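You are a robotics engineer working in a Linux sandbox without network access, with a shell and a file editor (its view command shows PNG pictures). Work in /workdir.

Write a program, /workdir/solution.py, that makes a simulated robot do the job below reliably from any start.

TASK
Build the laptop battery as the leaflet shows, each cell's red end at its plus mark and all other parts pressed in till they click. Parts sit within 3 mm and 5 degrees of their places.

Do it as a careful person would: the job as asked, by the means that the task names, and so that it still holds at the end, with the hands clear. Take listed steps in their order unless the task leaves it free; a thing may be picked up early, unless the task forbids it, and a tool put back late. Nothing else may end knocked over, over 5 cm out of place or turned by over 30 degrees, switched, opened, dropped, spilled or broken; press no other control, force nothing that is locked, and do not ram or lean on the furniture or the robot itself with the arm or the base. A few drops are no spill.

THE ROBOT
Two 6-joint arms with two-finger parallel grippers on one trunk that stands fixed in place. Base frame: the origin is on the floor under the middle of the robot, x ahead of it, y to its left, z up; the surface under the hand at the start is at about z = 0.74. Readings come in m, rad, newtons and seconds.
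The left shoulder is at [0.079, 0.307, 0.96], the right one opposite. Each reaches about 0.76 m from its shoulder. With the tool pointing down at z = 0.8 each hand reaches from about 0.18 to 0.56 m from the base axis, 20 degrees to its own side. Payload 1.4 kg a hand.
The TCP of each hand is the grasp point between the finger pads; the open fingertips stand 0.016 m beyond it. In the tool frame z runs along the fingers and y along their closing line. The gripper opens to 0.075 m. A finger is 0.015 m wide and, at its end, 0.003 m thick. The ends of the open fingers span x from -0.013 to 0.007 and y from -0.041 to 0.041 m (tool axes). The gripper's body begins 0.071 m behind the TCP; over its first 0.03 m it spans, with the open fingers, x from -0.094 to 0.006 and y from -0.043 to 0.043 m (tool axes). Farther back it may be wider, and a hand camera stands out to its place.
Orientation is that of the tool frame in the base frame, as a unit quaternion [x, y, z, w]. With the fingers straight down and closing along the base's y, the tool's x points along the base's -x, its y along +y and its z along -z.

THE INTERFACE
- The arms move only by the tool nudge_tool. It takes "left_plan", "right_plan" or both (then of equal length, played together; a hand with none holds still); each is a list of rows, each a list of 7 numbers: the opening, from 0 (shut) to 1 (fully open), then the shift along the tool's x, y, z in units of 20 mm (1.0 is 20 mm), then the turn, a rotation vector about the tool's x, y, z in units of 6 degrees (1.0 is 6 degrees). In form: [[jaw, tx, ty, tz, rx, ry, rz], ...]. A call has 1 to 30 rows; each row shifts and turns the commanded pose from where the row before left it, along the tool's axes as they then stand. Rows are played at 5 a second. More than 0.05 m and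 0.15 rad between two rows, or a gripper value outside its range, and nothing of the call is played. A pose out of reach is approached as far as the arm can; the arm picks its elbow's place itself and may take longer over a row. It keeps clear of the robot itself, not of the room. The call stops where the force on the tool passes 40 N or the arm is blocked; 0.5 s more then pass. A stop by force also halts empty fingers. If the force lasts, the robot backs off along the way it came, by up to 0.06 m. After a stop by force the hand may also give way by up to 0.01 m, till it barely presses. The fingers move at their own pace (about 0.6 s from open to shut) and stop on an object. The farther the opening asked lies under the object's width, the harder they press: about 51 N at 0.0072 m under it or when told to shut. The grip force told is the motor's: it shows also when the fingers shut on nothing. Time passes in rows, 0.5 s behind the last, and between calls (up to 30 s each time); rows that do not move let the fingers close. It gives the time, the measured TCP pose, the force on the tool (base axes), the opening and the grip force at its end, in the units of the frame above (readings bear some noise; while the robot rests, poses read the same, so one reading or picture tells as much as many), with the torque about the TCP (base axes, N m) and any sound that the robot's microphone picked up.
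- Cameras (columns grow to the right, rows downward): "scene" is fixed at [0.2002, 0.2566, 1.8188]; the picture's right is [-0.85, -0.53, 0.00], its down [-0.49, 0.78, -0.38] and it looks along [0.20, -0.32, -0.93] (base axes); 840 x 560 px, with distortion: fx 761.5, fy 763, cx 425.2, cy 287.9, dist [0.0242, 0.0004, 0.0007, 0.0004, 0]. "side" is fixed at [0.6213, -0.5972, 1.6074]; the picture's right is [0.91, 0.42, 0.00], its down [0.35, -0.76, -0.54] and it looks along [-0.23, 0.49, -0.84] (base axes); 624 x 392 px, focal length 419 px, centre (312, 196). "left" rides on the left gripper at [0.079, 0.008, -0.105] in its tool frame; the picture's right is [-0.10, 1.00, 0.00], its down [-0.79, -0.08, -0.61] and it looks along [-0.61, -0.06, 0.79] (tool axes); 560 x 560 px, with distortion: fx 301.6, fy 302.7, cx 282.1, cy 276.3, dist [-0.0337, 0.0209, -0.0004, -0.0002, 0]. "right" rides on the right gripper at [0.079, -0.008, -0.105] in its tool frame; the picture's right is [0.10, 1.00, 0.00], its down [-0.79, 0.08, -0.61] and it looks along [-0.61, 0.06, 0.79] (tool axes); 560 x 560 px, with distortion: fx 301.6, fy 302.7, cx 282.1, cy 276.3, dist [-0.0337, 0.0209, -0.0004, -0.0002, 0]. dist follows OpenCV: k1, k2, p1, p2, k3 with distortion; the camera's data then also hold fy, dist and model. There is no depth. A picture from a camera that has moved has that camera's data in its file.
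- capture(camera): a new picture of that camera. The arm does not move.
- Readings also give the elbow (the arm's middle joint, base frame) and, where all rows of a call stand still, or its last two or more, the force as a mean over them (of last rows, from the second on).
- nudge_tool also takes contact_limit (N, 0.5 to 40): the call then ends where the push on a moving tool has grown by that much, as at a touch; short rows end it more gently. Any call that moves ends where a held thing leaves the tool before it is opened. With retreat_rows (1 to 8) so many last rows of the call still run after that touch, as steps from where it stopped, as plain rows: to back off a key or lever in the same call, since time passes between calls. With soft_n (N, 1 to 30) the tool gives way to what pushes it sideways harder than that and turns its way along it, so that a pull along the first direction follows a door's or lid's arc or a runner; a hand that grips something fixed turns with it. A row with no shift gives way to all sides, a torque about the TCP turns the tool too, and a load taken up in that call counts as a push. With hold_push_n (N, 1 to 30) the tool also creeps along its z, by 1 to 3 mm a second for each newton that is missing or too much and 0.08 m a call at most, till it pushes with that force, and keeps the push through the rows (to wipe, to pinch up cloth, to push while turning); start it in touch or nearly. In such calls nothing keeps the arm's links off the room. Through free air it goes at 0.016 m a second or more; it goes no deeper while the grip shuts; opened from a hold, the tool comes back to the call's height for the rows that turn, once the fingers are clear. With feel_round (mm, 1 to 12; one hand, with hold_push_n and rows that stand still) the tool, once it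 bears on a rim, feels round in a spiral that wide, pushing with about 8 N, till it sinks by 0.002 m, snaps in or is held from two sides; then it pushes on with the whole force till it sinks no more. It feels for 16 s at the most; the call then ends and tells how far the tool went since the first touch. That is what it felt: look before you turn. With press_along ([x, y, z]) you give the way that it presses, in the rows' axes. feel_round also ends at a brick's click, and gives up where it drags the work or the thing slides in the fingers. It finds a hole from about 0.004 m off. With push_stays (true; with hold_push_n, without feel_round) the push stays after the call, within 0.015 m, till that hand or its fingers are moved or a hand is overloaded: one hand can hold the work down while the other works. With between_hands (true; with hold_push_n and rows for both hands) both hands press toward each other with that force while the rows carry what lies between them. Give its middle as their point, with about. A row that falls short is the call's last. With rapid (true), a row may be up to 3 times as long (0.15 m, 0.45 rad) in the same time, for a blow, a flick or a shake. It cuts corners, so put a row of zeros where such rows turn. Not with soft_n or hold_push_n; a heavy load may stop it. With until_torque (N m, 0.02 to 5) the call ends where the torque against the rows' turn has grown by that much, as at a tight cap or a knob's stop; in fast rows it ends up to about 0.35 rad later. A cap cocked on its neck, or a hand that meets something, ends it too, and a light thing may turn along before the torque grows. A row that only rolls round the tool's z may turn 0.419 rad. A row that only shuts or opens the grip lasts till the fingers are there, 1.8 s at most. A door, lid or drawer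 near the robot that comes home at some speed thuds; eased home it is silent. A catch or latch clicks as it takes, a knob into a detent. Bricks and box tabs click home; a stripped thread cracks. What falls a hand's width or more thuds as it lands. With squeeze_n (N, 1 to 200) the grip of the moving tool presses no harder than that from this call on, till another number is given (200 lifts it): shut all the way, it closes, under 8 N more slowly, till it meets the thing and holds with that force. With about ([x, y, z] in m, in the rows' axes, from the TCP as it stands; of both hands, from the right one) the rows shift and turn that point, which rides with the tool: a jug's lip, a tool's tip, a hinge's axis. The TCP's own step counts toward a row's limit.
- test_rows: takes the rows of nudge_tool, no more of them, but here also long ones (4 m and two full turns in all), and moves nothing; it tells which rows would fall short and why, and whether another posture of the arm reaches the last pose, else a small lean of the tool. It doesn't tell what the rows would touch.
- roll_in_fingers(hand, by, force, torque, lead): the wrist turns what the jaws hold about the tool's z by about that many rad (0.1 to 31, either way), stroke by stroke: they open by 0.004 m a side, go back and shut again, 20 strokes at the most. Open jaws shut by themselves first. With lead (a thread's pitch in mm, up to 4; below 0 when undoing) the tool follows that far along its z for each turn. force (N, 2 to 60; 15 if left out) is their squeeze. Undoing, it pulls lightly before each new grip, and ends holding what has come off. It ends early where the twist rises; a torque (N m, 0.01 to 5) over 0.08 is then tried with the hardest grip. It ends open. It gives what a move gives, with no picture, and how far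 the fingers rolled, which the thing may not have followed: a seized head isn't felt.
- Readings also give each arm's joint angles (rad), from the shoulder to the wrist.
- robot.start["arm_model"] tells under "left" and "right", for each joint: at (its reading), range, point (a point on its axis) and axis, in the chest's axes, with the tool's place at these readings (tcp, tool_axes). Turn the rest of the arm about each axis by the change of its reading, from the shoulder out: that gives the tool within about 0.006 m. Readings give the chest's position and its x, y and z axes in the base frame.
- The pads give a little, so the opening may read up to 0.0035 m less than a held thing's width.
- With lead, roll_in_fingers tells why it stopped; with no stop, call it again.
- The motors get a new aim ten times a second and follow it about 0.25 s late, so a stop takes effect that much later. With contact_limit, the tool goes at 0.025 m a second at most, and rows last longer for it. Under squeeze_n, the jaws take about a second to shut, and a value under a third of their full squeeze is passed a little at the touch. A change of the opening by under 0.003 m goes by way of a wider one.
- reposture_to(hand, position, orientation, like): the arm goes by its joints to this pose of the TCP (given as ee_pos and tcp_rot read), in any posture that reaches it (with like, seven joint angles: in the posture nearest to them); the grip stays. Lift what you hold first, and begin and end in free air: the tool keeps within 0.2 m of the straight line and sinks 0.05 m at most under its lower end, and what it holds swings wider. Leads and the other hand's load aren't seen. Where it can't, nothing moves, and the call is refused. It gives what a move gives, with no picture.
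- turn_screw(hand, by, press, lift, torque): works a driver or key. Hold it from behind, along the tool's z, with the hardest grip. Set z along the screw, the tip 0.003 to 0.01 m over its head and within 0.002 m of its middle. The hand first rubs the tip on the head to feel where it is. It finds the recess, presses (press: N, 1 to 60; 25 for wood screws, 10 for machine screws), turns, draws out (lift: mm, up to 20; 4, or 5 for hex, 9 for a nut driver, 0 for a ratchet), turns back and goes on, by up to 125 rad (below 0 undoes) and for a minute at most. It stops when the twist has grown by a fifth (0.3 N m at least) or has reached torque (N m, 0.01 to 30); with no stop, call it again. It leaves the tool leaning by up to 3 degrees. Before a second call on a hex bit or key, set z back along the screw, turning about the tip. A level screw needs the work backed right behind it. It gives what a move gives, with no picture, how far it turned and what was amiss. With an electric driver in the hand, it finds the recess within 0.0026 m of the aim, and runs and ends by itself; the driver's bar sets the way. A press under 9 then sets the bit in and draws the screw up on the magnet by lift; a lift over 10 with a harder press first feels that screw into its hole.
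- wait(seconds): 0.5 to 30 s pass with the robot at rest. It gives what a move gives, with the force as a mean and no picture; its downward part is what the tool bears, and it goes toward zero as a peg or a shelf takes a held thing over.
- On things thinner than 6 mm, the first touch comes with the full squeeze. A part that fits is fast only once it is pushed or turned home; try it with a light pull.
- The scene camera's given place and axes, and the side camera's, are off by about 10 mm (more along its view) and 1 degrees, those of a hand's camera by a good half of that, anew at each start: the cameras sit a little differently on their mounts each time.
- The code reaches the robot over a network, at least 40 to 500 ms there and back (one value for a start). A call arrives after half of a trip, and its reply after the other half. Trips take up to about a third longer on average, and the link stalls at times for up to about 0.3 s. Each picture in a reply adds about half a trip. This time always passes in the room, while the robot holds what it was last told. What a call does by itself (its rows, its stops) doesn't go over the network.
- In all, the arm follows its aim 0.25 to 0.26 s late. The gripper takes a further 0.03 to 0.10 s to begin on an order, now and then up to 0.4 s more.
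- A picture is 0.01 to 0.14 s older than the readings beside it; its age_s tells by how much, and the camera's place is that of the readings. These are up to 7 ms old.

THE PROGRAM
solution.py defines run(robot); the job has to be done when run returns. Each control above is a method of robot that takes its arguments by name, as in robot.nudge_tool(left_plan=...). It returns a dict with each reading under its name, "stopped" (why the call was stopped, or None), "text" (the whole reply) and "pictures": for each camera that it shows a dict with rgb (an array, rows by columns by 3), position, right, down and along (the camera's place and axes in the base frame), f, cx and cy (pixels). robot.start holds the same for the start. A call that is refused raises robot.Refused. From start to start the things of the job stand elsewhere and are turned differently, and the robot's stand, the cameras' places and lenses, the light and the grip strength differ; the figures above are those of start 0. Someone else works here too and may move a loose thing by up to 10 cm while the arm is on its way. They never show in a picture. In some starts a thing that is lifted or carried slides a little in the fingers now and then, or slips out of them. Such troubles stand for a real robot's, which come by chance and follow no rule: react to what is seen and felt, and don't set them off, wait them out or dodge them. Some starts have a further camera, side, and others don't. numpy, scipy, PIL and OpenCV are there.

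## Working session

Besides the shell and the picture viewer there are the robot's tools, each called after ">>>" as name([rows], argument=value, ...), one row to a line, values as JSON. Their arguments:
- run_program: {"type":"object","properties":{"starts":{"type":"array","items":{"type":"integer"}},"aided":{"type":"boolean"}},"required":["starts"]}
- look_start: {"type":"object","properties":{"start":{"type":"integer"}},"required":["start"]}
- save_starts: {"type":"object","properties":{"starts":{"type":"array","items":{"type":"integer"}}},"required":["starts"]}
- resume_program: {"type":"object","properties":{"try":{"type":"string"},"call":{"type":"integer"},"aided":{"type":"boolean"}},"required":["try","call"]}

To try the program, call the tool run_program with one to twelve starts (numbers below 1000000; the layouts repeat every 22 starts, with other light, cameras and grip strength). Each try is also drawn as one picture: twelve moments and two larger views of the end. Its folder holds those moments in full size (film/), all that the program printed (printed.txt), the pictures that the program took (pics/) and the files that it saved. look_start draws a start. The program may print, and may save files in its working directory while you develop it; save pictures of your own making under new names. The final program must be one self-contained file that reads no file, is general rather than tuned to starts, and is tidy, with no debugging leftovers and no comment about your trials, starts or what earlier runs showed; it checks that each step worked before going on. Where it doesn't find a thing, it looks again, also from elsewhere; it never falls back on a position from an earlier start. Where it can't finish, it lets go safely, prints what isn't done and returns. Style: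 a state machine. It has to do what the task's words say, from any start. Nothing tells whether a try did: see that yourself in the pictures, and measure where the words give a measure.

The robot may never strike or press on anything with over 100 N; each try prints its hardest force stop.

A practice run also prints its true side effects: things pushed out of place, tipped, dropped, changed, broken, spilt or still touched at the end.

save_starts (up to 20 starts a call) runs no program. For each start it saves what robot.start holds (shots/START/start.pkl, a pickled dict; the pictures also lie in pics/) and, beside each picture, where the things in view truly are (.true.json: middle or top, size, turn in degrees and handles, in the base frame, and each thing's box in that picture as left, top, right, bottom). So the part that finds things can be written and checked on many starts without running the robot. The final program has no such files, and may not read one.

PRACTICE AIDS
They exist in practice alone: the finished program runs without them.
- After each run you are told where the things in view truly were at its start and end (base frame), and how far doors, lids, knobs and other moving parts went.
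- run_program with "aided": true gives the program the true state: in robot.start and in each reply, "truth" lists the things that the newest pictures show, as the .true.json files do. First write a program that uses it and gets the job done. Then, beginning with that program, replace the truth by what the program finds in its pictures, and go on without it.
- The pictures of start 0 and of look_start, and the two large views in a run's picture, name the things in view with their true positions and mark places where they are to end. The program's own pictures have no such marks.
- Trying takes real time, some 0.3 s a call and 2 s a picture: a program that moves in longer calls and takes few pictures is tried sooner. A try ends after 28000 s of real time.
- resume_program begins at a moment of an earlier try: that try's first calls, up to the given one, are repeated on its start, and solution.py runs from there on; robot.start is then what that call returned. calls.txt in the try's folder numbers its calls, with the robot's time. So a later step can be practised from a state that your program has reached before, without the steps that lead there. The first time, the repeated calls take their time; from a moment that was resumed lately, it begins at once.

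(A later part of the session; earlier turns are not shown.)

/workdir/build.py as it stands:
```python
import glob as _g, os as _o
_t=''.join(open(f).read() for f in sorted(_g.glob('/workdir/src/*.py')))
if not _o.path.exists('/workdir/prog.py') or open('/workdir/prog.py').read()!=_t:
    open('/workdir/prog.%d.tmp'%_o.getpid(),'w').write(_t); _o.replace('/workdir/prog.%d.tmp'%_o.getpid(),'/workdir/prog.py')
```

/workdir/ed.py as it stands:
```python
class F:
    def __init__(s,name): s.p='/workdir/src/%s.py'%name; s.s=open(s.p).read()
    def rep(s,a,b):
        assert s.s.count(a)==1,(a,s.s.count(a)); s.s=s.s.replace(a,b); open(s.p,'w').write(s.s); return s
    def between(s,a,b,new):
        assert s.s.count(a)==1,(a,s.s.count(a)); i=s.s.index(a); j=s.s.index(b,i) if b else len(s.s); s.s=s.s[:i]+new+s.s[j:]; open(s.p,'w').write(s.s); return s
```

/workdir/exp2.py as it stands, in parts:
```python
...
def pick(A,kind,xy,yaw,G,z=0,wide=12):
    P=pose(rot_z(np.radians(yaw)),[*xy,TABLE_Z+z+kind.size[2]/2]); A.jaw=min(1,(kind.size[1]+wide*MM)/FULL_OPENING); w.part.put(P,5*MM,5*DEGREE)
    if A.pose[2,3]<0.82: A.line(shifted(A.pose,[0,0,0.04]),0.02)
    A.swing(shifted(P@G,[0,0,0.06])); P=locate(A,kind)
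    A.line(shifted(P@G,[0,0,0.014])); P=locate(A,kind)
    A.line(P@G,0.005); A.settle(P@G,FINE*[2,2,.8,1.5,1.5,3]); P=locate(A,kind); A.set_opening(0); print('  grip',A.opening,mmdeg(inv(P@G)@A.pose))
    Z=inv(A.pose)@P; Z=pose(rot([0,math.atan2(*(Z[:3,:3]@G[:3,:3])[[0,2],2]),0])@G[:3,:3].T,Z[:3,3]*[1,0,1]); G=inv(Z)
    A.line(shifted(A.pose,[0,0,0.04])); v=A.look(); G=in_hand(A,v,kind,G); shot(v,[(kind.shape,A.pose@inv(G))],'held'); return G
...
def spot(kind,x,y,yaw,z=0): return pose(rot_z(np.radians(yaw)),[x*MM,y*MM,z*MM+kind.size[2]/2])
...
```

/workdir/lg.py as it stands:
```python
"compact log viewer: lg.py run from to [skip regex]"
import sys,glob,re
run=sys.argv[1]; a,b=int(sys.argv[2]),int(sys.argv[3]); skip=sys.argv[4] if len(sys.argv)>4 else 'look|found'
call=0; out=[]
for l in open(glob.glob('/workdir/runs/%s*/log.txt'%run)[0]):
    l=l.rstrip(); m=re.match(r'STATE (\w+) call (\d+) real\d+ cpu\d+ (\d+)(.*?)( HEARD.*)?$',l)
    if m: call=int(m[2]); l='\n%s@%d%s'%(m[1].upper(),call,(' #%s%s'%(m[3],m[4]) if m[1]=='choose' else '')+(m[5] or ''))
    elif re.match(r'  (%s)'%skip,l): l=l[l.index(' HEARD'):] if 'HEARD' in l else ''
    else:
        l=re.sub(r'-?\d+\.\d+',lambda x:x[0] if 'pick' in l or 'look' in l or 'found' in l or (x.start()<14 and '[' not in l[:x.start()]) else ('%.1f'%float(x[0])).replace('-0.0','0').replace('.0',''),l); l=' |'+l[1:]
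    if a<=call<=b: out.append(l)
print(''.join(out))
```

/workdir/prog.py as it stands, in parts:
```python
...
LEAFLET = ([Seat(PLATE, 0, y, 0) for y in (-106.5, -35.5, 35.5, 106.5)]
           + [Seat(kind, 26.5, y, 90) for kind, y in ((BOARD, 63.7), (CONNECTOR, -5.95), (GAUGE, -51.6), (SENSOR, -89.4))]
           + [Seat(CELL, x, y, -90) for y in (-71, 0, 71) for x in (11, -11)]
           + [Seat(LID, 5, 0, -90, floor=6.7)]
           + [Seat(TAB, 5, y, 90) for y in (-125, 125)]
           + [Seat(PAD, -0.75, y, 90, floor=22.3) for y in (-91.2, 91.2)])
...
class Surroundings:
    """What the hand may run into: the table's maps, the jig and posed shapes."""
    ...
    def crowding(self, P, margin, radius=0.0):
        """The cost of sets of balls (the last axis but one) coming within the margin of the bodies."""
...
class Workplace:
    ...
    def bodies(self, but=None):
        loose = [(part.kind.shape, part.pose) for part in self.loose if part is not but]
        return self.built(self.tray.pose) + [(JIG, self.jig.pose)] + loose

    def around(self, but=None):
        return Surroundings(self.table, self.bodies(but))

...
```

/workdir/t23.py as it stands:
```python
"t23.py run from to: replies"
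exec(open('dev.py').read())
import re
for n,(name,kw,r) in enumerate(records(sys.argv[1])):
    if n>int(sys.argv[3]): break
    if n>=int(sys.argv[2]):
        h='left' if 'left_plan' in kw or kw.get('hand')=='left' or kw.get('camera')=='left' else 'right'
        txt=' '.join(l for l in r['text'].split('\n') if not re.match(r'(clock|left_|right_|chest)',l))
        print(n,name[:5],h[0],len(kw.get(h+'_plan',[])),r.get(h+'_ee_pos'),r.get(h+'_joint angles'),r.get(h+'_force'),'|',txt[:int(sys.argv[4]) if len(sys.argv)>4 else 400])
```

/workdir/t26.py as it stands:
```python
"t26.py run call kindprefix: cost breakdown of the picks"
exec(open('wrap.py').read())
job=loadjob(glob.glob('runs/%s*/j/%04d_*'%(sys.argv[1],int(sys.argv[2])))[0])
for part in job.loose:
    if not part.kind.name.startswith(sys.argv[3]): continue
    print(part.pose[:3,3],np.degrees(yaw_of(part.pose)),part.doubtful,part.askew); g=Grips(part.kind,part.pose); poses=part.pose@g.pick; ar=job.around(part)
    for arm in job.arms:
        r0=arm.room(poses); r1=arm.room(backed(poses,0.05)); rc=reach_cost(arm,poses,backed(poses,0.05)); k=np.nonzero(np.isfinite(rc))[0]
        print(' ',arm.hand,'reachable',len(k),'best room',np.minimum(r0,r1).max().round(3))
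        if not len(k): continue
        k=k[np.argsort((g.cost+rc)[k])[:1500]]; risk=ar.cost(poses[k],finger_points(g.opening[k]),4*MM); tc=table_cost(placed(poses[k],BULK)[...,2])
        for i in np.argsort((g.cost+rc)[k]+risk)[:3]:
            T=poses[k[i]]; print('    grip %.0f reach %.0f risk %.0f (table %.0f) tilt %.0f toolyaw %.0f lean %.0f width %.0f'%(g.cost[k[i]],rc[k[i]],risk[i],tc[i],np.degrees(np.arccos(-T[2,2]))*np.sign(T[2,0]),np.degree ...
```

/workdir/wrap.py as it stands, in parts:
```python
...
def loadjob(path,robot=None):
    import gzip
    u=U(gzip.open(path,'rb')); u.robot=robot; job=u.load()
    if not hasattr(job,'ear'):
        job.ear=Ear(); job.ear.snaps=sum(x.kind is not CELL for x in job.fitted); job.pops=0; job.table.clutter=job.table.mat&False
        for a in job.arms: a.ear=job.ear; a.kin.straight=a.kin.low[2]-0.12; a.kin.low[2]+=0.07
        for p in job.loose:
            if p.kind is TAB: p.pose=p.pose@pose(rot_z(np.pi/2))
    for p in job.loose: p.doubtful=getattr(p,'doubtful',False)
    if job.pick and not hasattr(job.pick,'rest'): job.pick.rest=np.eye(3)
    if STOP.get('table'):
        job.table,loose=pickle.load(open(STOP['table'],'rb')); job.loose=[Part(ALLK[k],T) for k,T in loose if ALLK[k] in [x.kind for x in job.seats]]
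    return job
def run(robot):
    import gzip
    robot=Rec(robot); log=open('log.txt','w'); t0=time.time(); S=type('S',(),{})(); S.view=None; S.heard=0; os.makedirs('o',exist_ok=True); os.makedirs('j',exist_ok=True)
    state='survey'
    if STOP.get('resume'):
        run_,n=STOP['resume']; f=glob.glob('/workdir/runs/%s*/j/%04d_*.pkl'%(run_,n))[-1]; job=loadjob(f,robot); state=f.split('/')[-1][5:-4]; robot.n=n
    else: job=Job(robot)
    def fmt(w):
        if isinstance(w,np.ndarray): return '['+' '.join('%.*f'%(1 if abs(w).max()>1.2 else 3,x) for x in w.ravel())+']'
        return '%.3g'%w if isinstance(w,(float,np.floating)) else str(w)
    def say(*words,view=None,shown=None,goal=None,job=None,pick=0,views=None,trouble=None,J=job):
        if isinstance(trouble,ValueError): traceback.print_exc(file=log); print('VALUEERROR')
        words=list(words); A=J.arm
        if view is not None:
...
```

```bash
cd /workdir && cut -c1-200 runs/037_start7/log.txt | sed -n 70,92p; python t23.py 037_start7 60 74 420 | cut -c1-520
```

```text
  astray 22.2 5.08 2.09
  astray 21.7 4.64 2.08
  JOLT Jolt('the arm does not get to its goal')
STATE recover call 251 real314 cpu154 3 contact plate
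STATE set_down call 252 real316 cpu154 3 contact plate
  look 0.643 0.899 [-0.192 -0.013 0.232] pic256 ([0.433, -0.183, 0.777], -85.0, 89)
  hold 0.517 [-1.4 0.4 -0.0 -0.0 0.0 0.1] [7, 56]
  astray 21.3 3.94 2.07
  astray 22.2 3.36 2.07
  JOLT Jolt('the arm does not get to its goal')
STATE recover call 260 real327 cpu155 3 contact plate
STATE set_down call 261 real328 cpu155 3 contact plate
  look 0.626 0.91 [-0.170 -0.047 0.234] pic265 ([0.434, -0.183, 0.777], -78.0, 89)
  hold 0.361 [0.373 0.338 0.000 -0.003 0.000 -0.001] [49, 49]
  astray 21.4 3.4 2.07
  astray 21.3 3.99 2.07
  JOLT Jolt('the arm does not get to its goal')
STATE recover call 269 real338 cpu156 3 contact plate
STATE set_down call 270 real340 cpu156 3 contact plate
  look 0.61 0.93 [-0.153 -0.052 0.236] pic274 ([0.434, -0.183, 0.778], -42.0, 89)
  hold 0.556 [-0.298 -0.400 -0.000 0.002 0.001 -0.163] [59, 62]
  astray 23 5.14 2.07
  astray 22.1 4.61 2.06
60 nudge r 12 [0.763, -0.3377, 0.8812] [-0.045, 1.312, 0.0, 0.403, 0.653, 1.349, -1.768] [3.6, -0.6, 0.0] | right joints allow a turn about the tool's z of: [0.0, -0.175]
61 nudge r 29 [0.4209, -0.1753, 0.9095] [0.798, 0.623, 0.0, 2.344, -1.084, 2.901, -1.283] [0.6, 0.5, -0.7] | right joints allow a turn about the tool's z of: [3.316, -0.698]
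62 nudge r 10 [0.4201, -0.1718, 0.7729] [0.808, 1.18, 0.0, 2.143, -1.41, 2.911, -1.272] [-0.1, 1.1, 1.5] | right joints allow a turn about the tool's z of: [1.571, -0.698]
63 captu r 0 None None None | taken
64 nudge r 5 [0.4158, -0.1703, 0.7714] [0.817, 1.21, 0.0, 2.087, -1.412, 2.997, -1.25] [-9.8, -3.5, 21.5] | right joints allow a turn about the tool's z of: [1.396, -0.698]
65 repos r 0 [0.4147, -0.1706, 0.772] [0.819, 1.199, 0.0, 2.087, -1.374, 3.007, -1.223] [-1.3, 0.2, 5.1] | 
66 nudge r 5 [0.4183, -0.1699, 0.7711] [0.813, 1.211, 0.0, 2.084, -1.414, 2.986, -1.255] [-9.1, -2.6, 19.8] | right joints allow a turn about the tool's z of: [1.571, -0.698]
67 repos r 0 [0.4169, -0.1703, 0.7716] [0.815, 1.201, 0.0, 2.084, -1.381, 2.997, -1.227] [-1.3, 0.4, 3.3] | 
68 nudge r 6 [0.417, -0.1724, 0.8013] [0.81, 1.087, 0.0, 2.155, -1.353, 2.993, -1.244] [0.0, -0.3, -0.5] | right joints allow a turn about the tool's z of: [2.269, -0.873]
69 nudge r 6 [0.4171, -0.1736, 0.8414] [0.808, 0.929, 0.0, 2.229, -1.276, 2.991, -1.25] [0.6, 1.0, -1.5] | right joints allow a turn about the tool's z of: [2.793, -0.873]
70 nudge r 4 [0.4209, -0.1722, 0.8413] [0.805, 0.904, 0.0, 2.269, -1.269, 2.911, -1.285] [-0.3, 1.5, -1.4] | right joints allow a turn about the tool's z of: [2.793, -0.698]
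71 nudge r 7 [0.4206, -0.1693, 0.772] [0.812, 1.182, 0.0, 2.129, -1.4, 2.916, -1.257] [-0.2, 0.5, 0.8] | right joints allow a turn about the tool's z of: [1.745, -0.698]
72 captu r 0 None None None | taken
73 nudge r 5 [0.4206, -0.1662, 0.7708] [0.815, 1.213, 0.0, 2.073, -1.41, 2.978, -1.26] [-5.4, -1.9, 17.5] | right joints allow a turn about the tool's z of: [1.571, -0.698]
74 repos r 0 [0.4197, -0.1665, 0.7715] [0.817, 1.204, 0.0, 2.073, -1.384, 2.986, -1.241] [-0.6, 0.4, 4.1] | 
```

```bash
cd /workdir && export OMP_NUM_THREADS=1 && python - <<'E'
from ed import F
f=F('k_plan')
f.rep('''    """What the hand may run into: the table's maps, the jig and posed shapes."""

    def __init__(self, table, bodies):
        self.table, self.bodies = table, bodies
''','''    """What the hand may run into: the table's maps, posed shapes, and whatever made it fail at some poses before."""

    def __init__(self, table, bodies, failures):
        self.table, self.bodies, self.failures = table, bodies, failures
''')
f.rep('''        return cost + self.crowding(fingers, margin)''','''        for T in self.failures:
            cost += 12 * np.exp(-((poses - T) ** 2 / [0.3, 0.3, 0.3, 0.08 ** 2]).sum((-1, -2)))
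        return cost + self.crowding(fingers, margin)''')
f.rep('''    """The cheapest way for an arm to take a part to a seat, at once (direct) or by way of a free spot.

    Grips like those at the tool poses in failures cost more."""

    def __init__(self, arm, part, seat, tray, around, failures, bound):''','''    """The cheapest way for an arm to take a part to a seat, at once (direct) or by way of a free spot."""

    def __init__(self, arm, part, seat, tray, around, bound):''')
f.between('''        for T in failures:
            own +=''','''        least = np.full''','')
f.rep("self.grip, self.opening, self.width = grips.pick[best], grips.opening[best], grips.width[best]","self.grip, self.opening, self.axis = grips.pick[best], grips.opening[best], grips.axis[best]\n                self.width = part.kind.size[self.axis]")
f.rep("        axis = axis.astype(int)\n","        self.axis = axis = axis.astype(int)\n")
f=F('m_job')
f.rep("Surroundings(self.table, self.bodies(but))","Surroundings(self.table, self.bodies(but), self.failures)")
f.rep("self.pick, self.hold, self.mistaken, self.demand = None, None, [], 1.0","self.pick, self.hold, self.mistaken, self.failures, self.demand = None, None, [], [], 1.0")
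f.rep("self.seats, self.way, self.lost_at, self.failures = list(LEAFLET), None, None, []","self.seats, self.way, self.lost_at = list(LEAFLET), None, None")
f.rep("self.around(part), self.failures, bound - change)","self.around(part), bound - change)")
f.rep("across = seen[:3, abs(seen[1, :3]).argmax()]","across = seen[:3, pick.axis]")
f.rep('''        if self.pick and self.pick.part in self.loose:
            self.failures += [self.pick.part.pose @ self.pick.grip] * 2
''','''        picking = self.pick and self.pick.part in self.loose
        self.failures += [self.pick.part.pose @ self.pick.grip if picking else self.arm.pose] * 2
''')
E
sed -i "s/    if job.pick and not hasattr(job.pick,'rest'): job.pick.rest=np.eye(3)/&\n    if job.pick and not hasattr(job.pick,'axis'): job.pick.axis=int(abs(job.pick.part.kind.size-job.pick.width).argmin())/; s/f=glob.glob('\/workdir\/runs\/%s\*\/j\/%04d_\*.pkl'%(run_,n))\[-1\]/f=sorted(glob.glob('\/workdir\/runs\/%s*\/j\/%04d_*.pkl'%(run_,n)))[0]/" wrap.py; grep -n "sorted(glob" wrap.py | cut -c1-150; python build.py; python t26.py 035_start13 179 cont | tail -5
```

```text
31:        run_,n=STOP['resume']; f=sorted(glob.glob('/workdir/runs/%s*/j/%04d_*.pkl'%(run_,n)))[0]; job=loadjob(f,robot); state=f.split('/')[-1][5:-4
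  left reachable 0 best room -0.195
  right reachable 743 best room 0.716
    grip 63 reach 0 risk 0 (table 0) tilt 0 toolyaw -248 lean -41 width 5
    grip 64 reach 0 risk 0 (table 0) tilt 41 toolyaw -248 lean -41 width 5
    grip 66 reach 0 risk 0 (table 0) tilt 41 toolyaw -253 lean -41 width 5
```

>>> resume_program(try="035_start7", call=184, aided=true)

```text
start 7: the program ran to its end; ended at 462 s after 60 calls; force stops 0; side effects: none; picture: runs/038_start7/film.png
truly, at the start (base frame, m): green cell middle [0.354, 0.132, 0.751], turned -153.0 degrees; green cell middle [0.435, 0.196, 0.749], turned 144.0 degrees; green cell middle [0.484, 0.125, 0.753], turned -90.0 degrees; green cell middle [0.526, 0.125, 0.753], turned -90.0 degrees; green cell middle [0.517, 0.191, 0.749], turned 177.0 degrees; green cell middle [0.568, 0.13, 0.753], turned -90.0 degrees; orange contact plate middle [0.352, -0.346, 0.749], turned 133.0 degrees; orange contact plate middle [0.385, -0.158, 0.749], turned 18.0 degrees; orange contact plate middle [0.448, -0.017, 0.749], turned 151.0 degrees; orange contact plate middle [0.765, -0.336, 0.749], turned 15.0 degrees; green protection board middle [0.344, -0.022, 0.748], turned 88.0 degrees; white connector block middle [0.441, -0.278, 0.749], turned -127.0 degrees; blue charge gauge middle [0.341, -0.277, 0.748], turned 85.0 degrees; yellow heat sensor middle [0.377, 0.073, 0.748], turned 51.0 degrees; black battery lid middle [0.63, -0.065, 0.749], turned -90.0 degrees; red locking tab middle [0.505, -0.306, 0.748], turned 38.0 degrees
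truly, at the end (base frame, m): green cell middle [0.354, 0.132, 0.751], turned -153.0 degrees; green cell middle [0.435, 0.196, 0.749], turned 144.0 degrees; green cell middle [0.484, 0.125, 0.753], turned -90.0 degrees; green cell middle [0.526, 0.125, 0.753], turned -90.0 degrees; green cell middle [0.517, 0.191, 0.749], turned 177.0 degrees; green cell middle [0.568, 0.13, 0.753], turned -90.0 degrees; orange contact plate middle [0.505, -0.065, 0.758], turned 90.0 degrees; orange contact plate middle [0.505, -0.208, 0.758], turned -90.0 degrees; orange contact plate middle [0.505, -0.136, 0.758], turned 90.0 degrees; orange contact plate middle [0.504, 0.007, 0.758], turned 90.0 degrees; green protection board middle [0.344, -0.022, 0.748], turned 88.0 degrees; white connector block middle [0.441, -0.278, 0.749], turned -127.0 degrees; blue charge gauge middle [0.341, -0.277, 0.748], turned 85.0 degrees; yellow heat sensor middle [0.377, 0.073, 0.748], turned 51.0 degrees; black battery lid middle [0.63, -0.065, 0.749], turned -90.0 degrees; red locking tab middle [0.505, -0.306, 0.748], turned 38.0 degrees
dev stop
fitted 4 calls 244 real 74
```

```bash
cd /workdir && cut -c1-200 runs/038_start7/log.txt | head -32; echo "dict(truth=1,time=900,n=4,resume=('035_start13',179))" > opts.txt; cat solution.py
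```

```text
STATE choose call 184 real0 cpu1 3 contact plate
  pick right 101 STAGED [0.749 -0.356 0.749] yaw 105 tilt 51 toolyaw -255 open 19.0 w 5.0 along 0
STATE approach call 184 real1 cpu2 3 contact plate
  look 0 0 [0.425 0.466 0.145] pic188
  locate 0.577 [4.0 -1.2 -0.9 0.1 -0.6 0.3]
  share 0.932
STATE grip call 188 real7 cpu2 3 contact plate
  look 0 0 [0.432 0.469 0.144] pic190 ([0.765, -0.336, 0.749], 15.0, 0)
  locate 0.673 [0.611 -1.181 -0.671 0.127 -0.617 0.079]
  share 0.921
  gripped 0.0036 [-0.135 -0.818 -1.040 -0.302 -0.364 0.231]
  look 0 0 [0.437 0.473 0.143] pic197 ([0.771, -0.335, 0.773], 15.0, 53)
  hold 0.496 [-4.0 -0.2 -0.0 -0.0 -0.0 0.2] [8, 35]
STATE set_down call 197 real16 cpu3 3 contact plate
  look 0.832 0.967 [0.117 0.267 0.136] pic202 ([0.425, -0.143, 0.778], -180.0, 8)
  hold 0.628 [-0.102 0.582 -0.000 -0.110 -0.003 -0.478] [39, 38]
  lowered [-0.0 0.7 3.9 -0.0 0.0 -0.0] F [0.3 -1.1 5.6]
  opened
STATE choose call 207 real32 cpu5 3 contact plate
  pick right 13.2 direct [0.412 -0.155 0.749] yaw -90 tilt 24 toolyaw 90 open 17.0 w 5.0 along 0
STATE approach call 207 real33 cpu5 3 contact plate
  look 0.835 0.885 [-0.063 -0.176 0.217] pic212 ([0.423, -0.142, 0.749], -180.0, 0)
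  locate 0.904 [1.3 -2.6 -0.3 -0.3 0.2 0.4]
  share 0.996
STATE grip call 212 real40 cpu6 3 contact plate
  look 0.82 0.963 [-0.056 -0.230 0.223] pic214 ([0.423, -0.142, 0.749], -180.0, 0)
  locate 0.867 [-0.469 -0.110 -0.409 -0.242 0.343 -0.109]
  share 1
  gripped 0.0035 [1.032 -0.147 1.112 -0.046 0.038 0.151]
  look 0.832 0.936 [-0.057 -0.267 0.244] pic219 ([0.423, -0.142, 0.778], -179.0, 0)
  hold 0.988 [-0.142 -0.013 -0.001 0.014 0.001 0.075] [13, 12]
STATE carry call 219 real48 cpu7 3 contact plate
exec(open('/workdir/wrap.py').read())
```

>>> resume_program(try="035_start13", call=179, aided=true)

```text
start 13: the program ran to its end; ended at 414 s after 49 calls; force stops 0; side effects: none; picture: runs/039_start13/film.png
truly, at the start (base frame, m): green cell middle [0.348, 0.312, 0.749], turned 111.0 degrees; green cell middle [0.412, 0.226, 0.752], turned -66.0 degrees; green cell middle [0.459, 0.34, 0.749], turned 165.0 degrees; green cell middle [0.474, 0.239, 0.752], turned -66.0 degrees; green cell middle [0.568, 0.275, 0.753], turned -90.0 degrees; green cell middle [0.63, 0.346, 0.749], turned -21.0 degrees; orange contact plate middle [0.361, -0.126, 0.749], turned -91.0 degrees; orange contact plate middle [0.747, -0.208, 0.749], turned 18.0 degrees; orange contact plate middle [0.473, -0.133, 0.749], turned 105.0 degrees; orange contact plate middle [0.569, -0.006, 0.749], turned 137.0 degrees; green protection board middle [0.358, -0.247, 0.748], turned -2.0 degrees; white connector block middle [0.429, 0.014, 0.749], turned 73.0 degrees; blue charge gauge middle [0.523, -0.136, 0.748], turned 60.0 degrees; yellow heat sensor middle [0.333, 0.011, 0.748], turned 55.0 degrees; black battery lid middle [0.648, 0.096, 0.749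], turned -82.0 degrees; red locking tab middle [0.477, -0.17, 0.748], turned 53.0 degrees
truly, at the end (base frame, m): green cell middle [0.348, 0.312, 0.749], turned 111.0 degrees; green cell middle [0.412, 0.226, 0.752], turned -66.0 degrees; green cell middle [0.459, 0.34, 0.749], turned 165.0 degrees; green cell middle [0.474, 0.239, 0.752], turned -66.0 degrees; green cell middle [0.568, 0.275, 0.753], turned -90.0 degrees; green cell middle [0.63, 0.346, 0.749], turned -21.0 degrees; orange contact plate middle [0.505, 0.014, 0.758], turned -91.0 degrees; orange contact plate middle [0.505, 0.157, 0.758], turned 91.0 degrees; orange contact plate middle [0.505, -0.058, 0.758], turned 90.0 degrees; orange contact plate middle [0.505, 0.085, 0.758], turned 90.0 degrees; green protection board middle [0.358, -0.247, 0.748], turned -2.0 degrees; white connector block middle [0.429, 0.014, 0.749], turned 73.0 degrees; blue charge gauge middle [0.523, -0.136, 0.748], turned 60.0 degrees; yellow heat sensor middle [0.333, 0.011, 0.748], turned 55.0 degrees; black battery lid middle [0.648, 0.096, 0.749], turned -82.0 degrees; red locking tab middle [0.477, -0.17, 0.748], turned 53.0 degrees
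dev stop
fitted 4 calls 228 real 62
```

```bash
cd /workdir && python lg.py 035_start10 700 830 'look|share|tap |STATE (approach|grip|choose)' | cut -c1-170 | head -90
```

```text
CARRY@705 | hold 0.75 [0 -0.1 0 0 0 0.2] [310, 311]
INSERT@710 | hold 0.705 [0 -0.1 0 0 0 0.1] [286, 285] | settled [-0.3 -0.1 18.7 0.1 0.4 -0.1] F [0.4 0.1 1]
RELEASE@714 | opened
CHECK@717 | inspect 0.564 [-1.1 0.1 -2.2 0 -1.4 -0.5]
TICK_OFF@718
CHOOSE@718 #14 lid | pick left 2.56e-07 direct [0.462 0.064 0.747] yaw -90 tilt 0 toolyaw -90 open 67.6 w 55.6 along 0
APPROACH@718 | locate 0.58 [0.2 0.3 1.4 0.1 0.1 -0.1]
GRIP@723 | locate 0.443 [-0.7 0.1 1 0.4 -0.1 0.1] | gripped 0.0554 [0.7 -0.7 2.4 0 0.1 0] | hold 0.813 [-0.8 0 1.6 0.5 0 -0.2] [281, 282]
CARRY@730 | hold 0.808 [0 0 0 0.1 0 0] [296, 296]
INSERT@734 | hold 0.885 [0 0 -0.1 -0.2 -0.1 0] [308, 308] | settled [0.9 1 11.4 0.2 -0.2 0] F [-0.2 -0.6 0.2]
RELEASE@740 | opened
CHECK@743 | inspect 0.495 [0.7 3.5 7.7 -7.5 1.6 -0.4] | pinched 0.0559 | inspect 0.561 [0.5 0.8 4.1 0.5 2.3 0] | pinched 0.0559 | inspect 0.53 [1.4 -0.1 4.2 0.5 2.2 -0.1]
TAKE_BACK@756
CHOOSE@756 #14 lid | pick left 0 direct [0.355 0.043 0.766] yaw -90 tilt 0 toolyaw -90 open 67.6 w 55.6 along 0
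APPROACH@756 | locate 0.494 [2.1 -0.5 2.4 1.1 2.7 -0.4]
GRIP@759 | locate 0.487 [0 -0.4 0.8 0.6 1.9 0] | gripped 0.0553 [0.2 0.6 0.4 -0.2 0 0.1] | hold 0.846 [-1.2 0 1.2 0.4 1.9 0.1] [311, 311]
SET_DOWN@768 | hold 0.826 [0 0 0 0.2 0 0] [279, 279] | lowered [0 1 1.4 0.3 -0.1 0.1] F [-0.8 0.9 2.5] | opened
CHOOSE@777 #14 lid | pick left 0 direct [0.470 0.083 0.747] yaw -90 tilt 0 toolyaw -90 open 67.6 w 55.6 along 0
APPROACH@777 | locate 0.6 [0.3 0.1 1.4 0.3 -0.1 0]
GRIP@780 | locate 0.488 [-0.8 0.1 1 0.3 -0.1 0.1] | gripped 0.0554 [0.7 0 2.5 0 0 0.1] | hold 0.823 [-1.4 0 1.6 0.5 0 0] [299, 299]
CARRY@787 | hold 0.82 [0 0 0.1 0 0.1 0] [305, 305]
INSERT@791 | hold 0.903 [0 0 -0.1 0 0 0] [316, 316] | settled [0.5 0.5 10.6 0.2 0.1 0] F [-0.8 1 0.2]
RELEASE@796 | opened
CHECK@799 | inspect 0.444 [0.9 3.8 7.7 -7.8 1.6 -0.2] | pinched 0.0559 | inspect 0.556 [0.8 0.4 3.6 0.6 2.4 -0.2] | pinched 0.0559 | inspect 0.548 [1.4 0.4 3.5 0.7 2.2 -0
TAKE_BACK@812
CHOOSE@812 #14 lid | pick left 0 direct [0.355 0.043 0.766] yaw -90 tilt 0 toolyaw -90 open 67.6 w 55.6 along 0
APPROACH@812 | locate 0.532 [1 -0.8 1 0.5 2.4 -0.2]
GRIP@815 | locate 0.511 [0.5 -0.2 1.1 0.7 2.2 -0.1] | gripped 0.0553 [0.8 -0.3 2.4 -0.2 0 -0.1] | hold 0.819 [-0.9 -0.1 1.5 0.5 2.1 0.1] [301, 300]
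SET_DOWN@822 | hold 0.828 [0 0 0.1 0.1 0 0] [280, 280] | lowered [-0.7 0.5 1.4 0.2 0 0] F [-1 0.7 3.4] | opened
```

```bash
cd /workdir && for r in runs/02[6-9]_* runs/03[0-6]_*; do awk -v R=${r#runs/} '/^STATE/{k=$NF; if(k=="lid"&&$2=="insert")printf "\n%s ",R} k=="lid"&&/settled/{printf "S%s %s | ",$2,$3} k=="lid"&&/inspect/{gsub(/[\[\]]/,""); printf "(%s %s z%s r%s p%s) ",$3,$4,$5,$6,$7} k=="lid"&&/tapped/{printf "T "} /^STATE tick_off/&&k=="lid"{printf "OK"}' $r/log.txt; done | cut -c1-220; echo; python - <<'E'
import glob,re,numpy as np,collections
o=collections.defaultdict(list)
for f in glob.glob('runs/03[35]_*/log.txt'):
    k=None
    for l in open(f):
        m=re.match(r'STATE check call \d+ \S+ \S+ (\d+) (.*)',l)
        if m: k=int(m[1])
        m=re.match(r'  inspect (\S+) \[(.*?)\]',l)
        if m and k is not None:
            v=[float(x) for x in m[2].split()]
            if float(m[1])>0.3 and abs(v[2])<3.5: o[k].append(v)
            k=None
for k in sorted(o): print(k,len(o[k]),np.median(o[k],0).round(2)[:3],np.std(o[k],0).round(2)[:3])
E
```

```text
030_start3 S[-0.1 -0.3 | (0.0 2.6 z4.9 r-7.4 p0.2) (0.030 0.203 z0.815 r0.278 p0.132) T OKT T T T T T 
033_start0 S[0.0 0.7 | (0.0 1.5 z3.6 r-7.4 p-0.1) (-0.767 -0.218 z0.483 r0.931 p0.069) T OK
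033_start1 S[-0.1 -0.8 | (-0.6 1.2 z4.7 r-6.8 p0.1) (0.121 -0.101 z0.885 r0.718 p-0.047) T OK
033_start2 S[-0.7 -0.1 | (-0.5 1.8 z3.8 r-7.7 p0.3) (0.022 -0.531 z0.910 r0.112 p0.126) T OKT T 
033_start4 S[0.1 0.0 | (1.7 1.5 z4.9 r-6.7 p-0.3) (0.046 -0.221 z1.057 r0.653 p-0.240) T OK
033_start5 S[0.5 -0.6 | (0.3 0.3 z1.4 r0.6 p0.2) (0.4 0.5 z1.2 r0.7 p-0.0) T T 
033_start5 S[0.3 -0.1 | (-0.7 3.2 z4.7 r-7.0 p-0.1) (0.1 -0.1 z1.3 r0.4 p-0.2) T OK
035_start10 S[0.9 1.0 | (0.7 3.5 z7.7 r-7.5 p1.6) (0.5 0.8 z4.1 r0.5 p2.3) (1.4 -0.1 z4.2 r0.5 p2.2) 
035_start10 S[0.5 0.5 | (0.9 3.8 z7.7 r-7.8 p1.6) (0.8 0.4 z3.6 r0.6 p2.4) (1.4 0.4 z3.5 r0.7 p2.2) 
035_start10 S[-0.4 0.4 | (-0.0 2.4 z5.1 r-7.1 p-0.1) (0.598 0.212 z1.034 r0.562 p0.025) T OK
035_start12 S[0.5 -0.2 | (0.0 0.4 z6.2 r-4.7 p-1.6) (-0.3 0.9 z0.8 r1.4 p0.1) T OK

0 14 [-0.3  -0.05  1.4 ] [0.68 0.27 0.5 ]
1 13 [-0.5  0.   1.9] [0.28 0.14 0.35]
2 14 [-0.95 -0.15  1.9 ] [0.96 0.18 0.47]
3 10 [-0.75  0.05  1.55] [1.08 0.21 0.55]
4 9 [ 0.3 -0.3  1.6] [0.63 0.32 1.01]
5 6 [-0.2   0.2   2.05] [0.51 0.23 0.56]
6 9 [0.1 0.  1.9] [1.   0.32 0.7 ]
7 9 [0.2 0.  1.5] [0.87 0.24 0.68]
8 8 [-0.85 -0.3  -1.25] [0.75 0.4  1.01]
9 8 [-1.05 -0.15 -0.7 ] [0.58 0.25 0.92]
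10 7 [-0.18 -0.3  -1.3 ] [1.21 0.48 0.98]
11 8 [-0.2  -0.2  -1.65] [1.43 0.54 0.8 ]
12 6 [-0.15 -0.15 -1.25] [0.54 0.29 0.98]
13 7 [-0.9 -0.1 -1.7] [0.93 0.41 0.83]
15 7 [ 0.65 -0.09  1.3 ] [0.56 0.18 0.58]
16 7 [-0.8  -0.1   1.16] [0.73 0.27 0.82]
17 7 [-0.7  0.2  1.7] [0.8  0.53 0.63]
18 7 [1.  0.1 2. ] [0.63 0.18 0.52]awk: fatal: cannot open file `runs/026_start6/log.txt' for reading: No such file or directory
awk: fatal: cannot open file `runs/027_start6/log.txt' for reading: No such file or directory
awk: fatal: cannot open file `runs/028_start6/log.txt' for reading: No such file or directory
awk: fatal: cannot open file `runs/036_start0/log.txt' for reading: No such file or directory
```

```bash
cd /workdir && python - <<'E'
from ed import F
F('e_parts').rep("LID: (1.2, 0)","LID: (1.2, 0.3)")
E
python build.py; echo "dict(truth=1,views=1,time=4200)" > opts.txt
```

```text
(no output)
```

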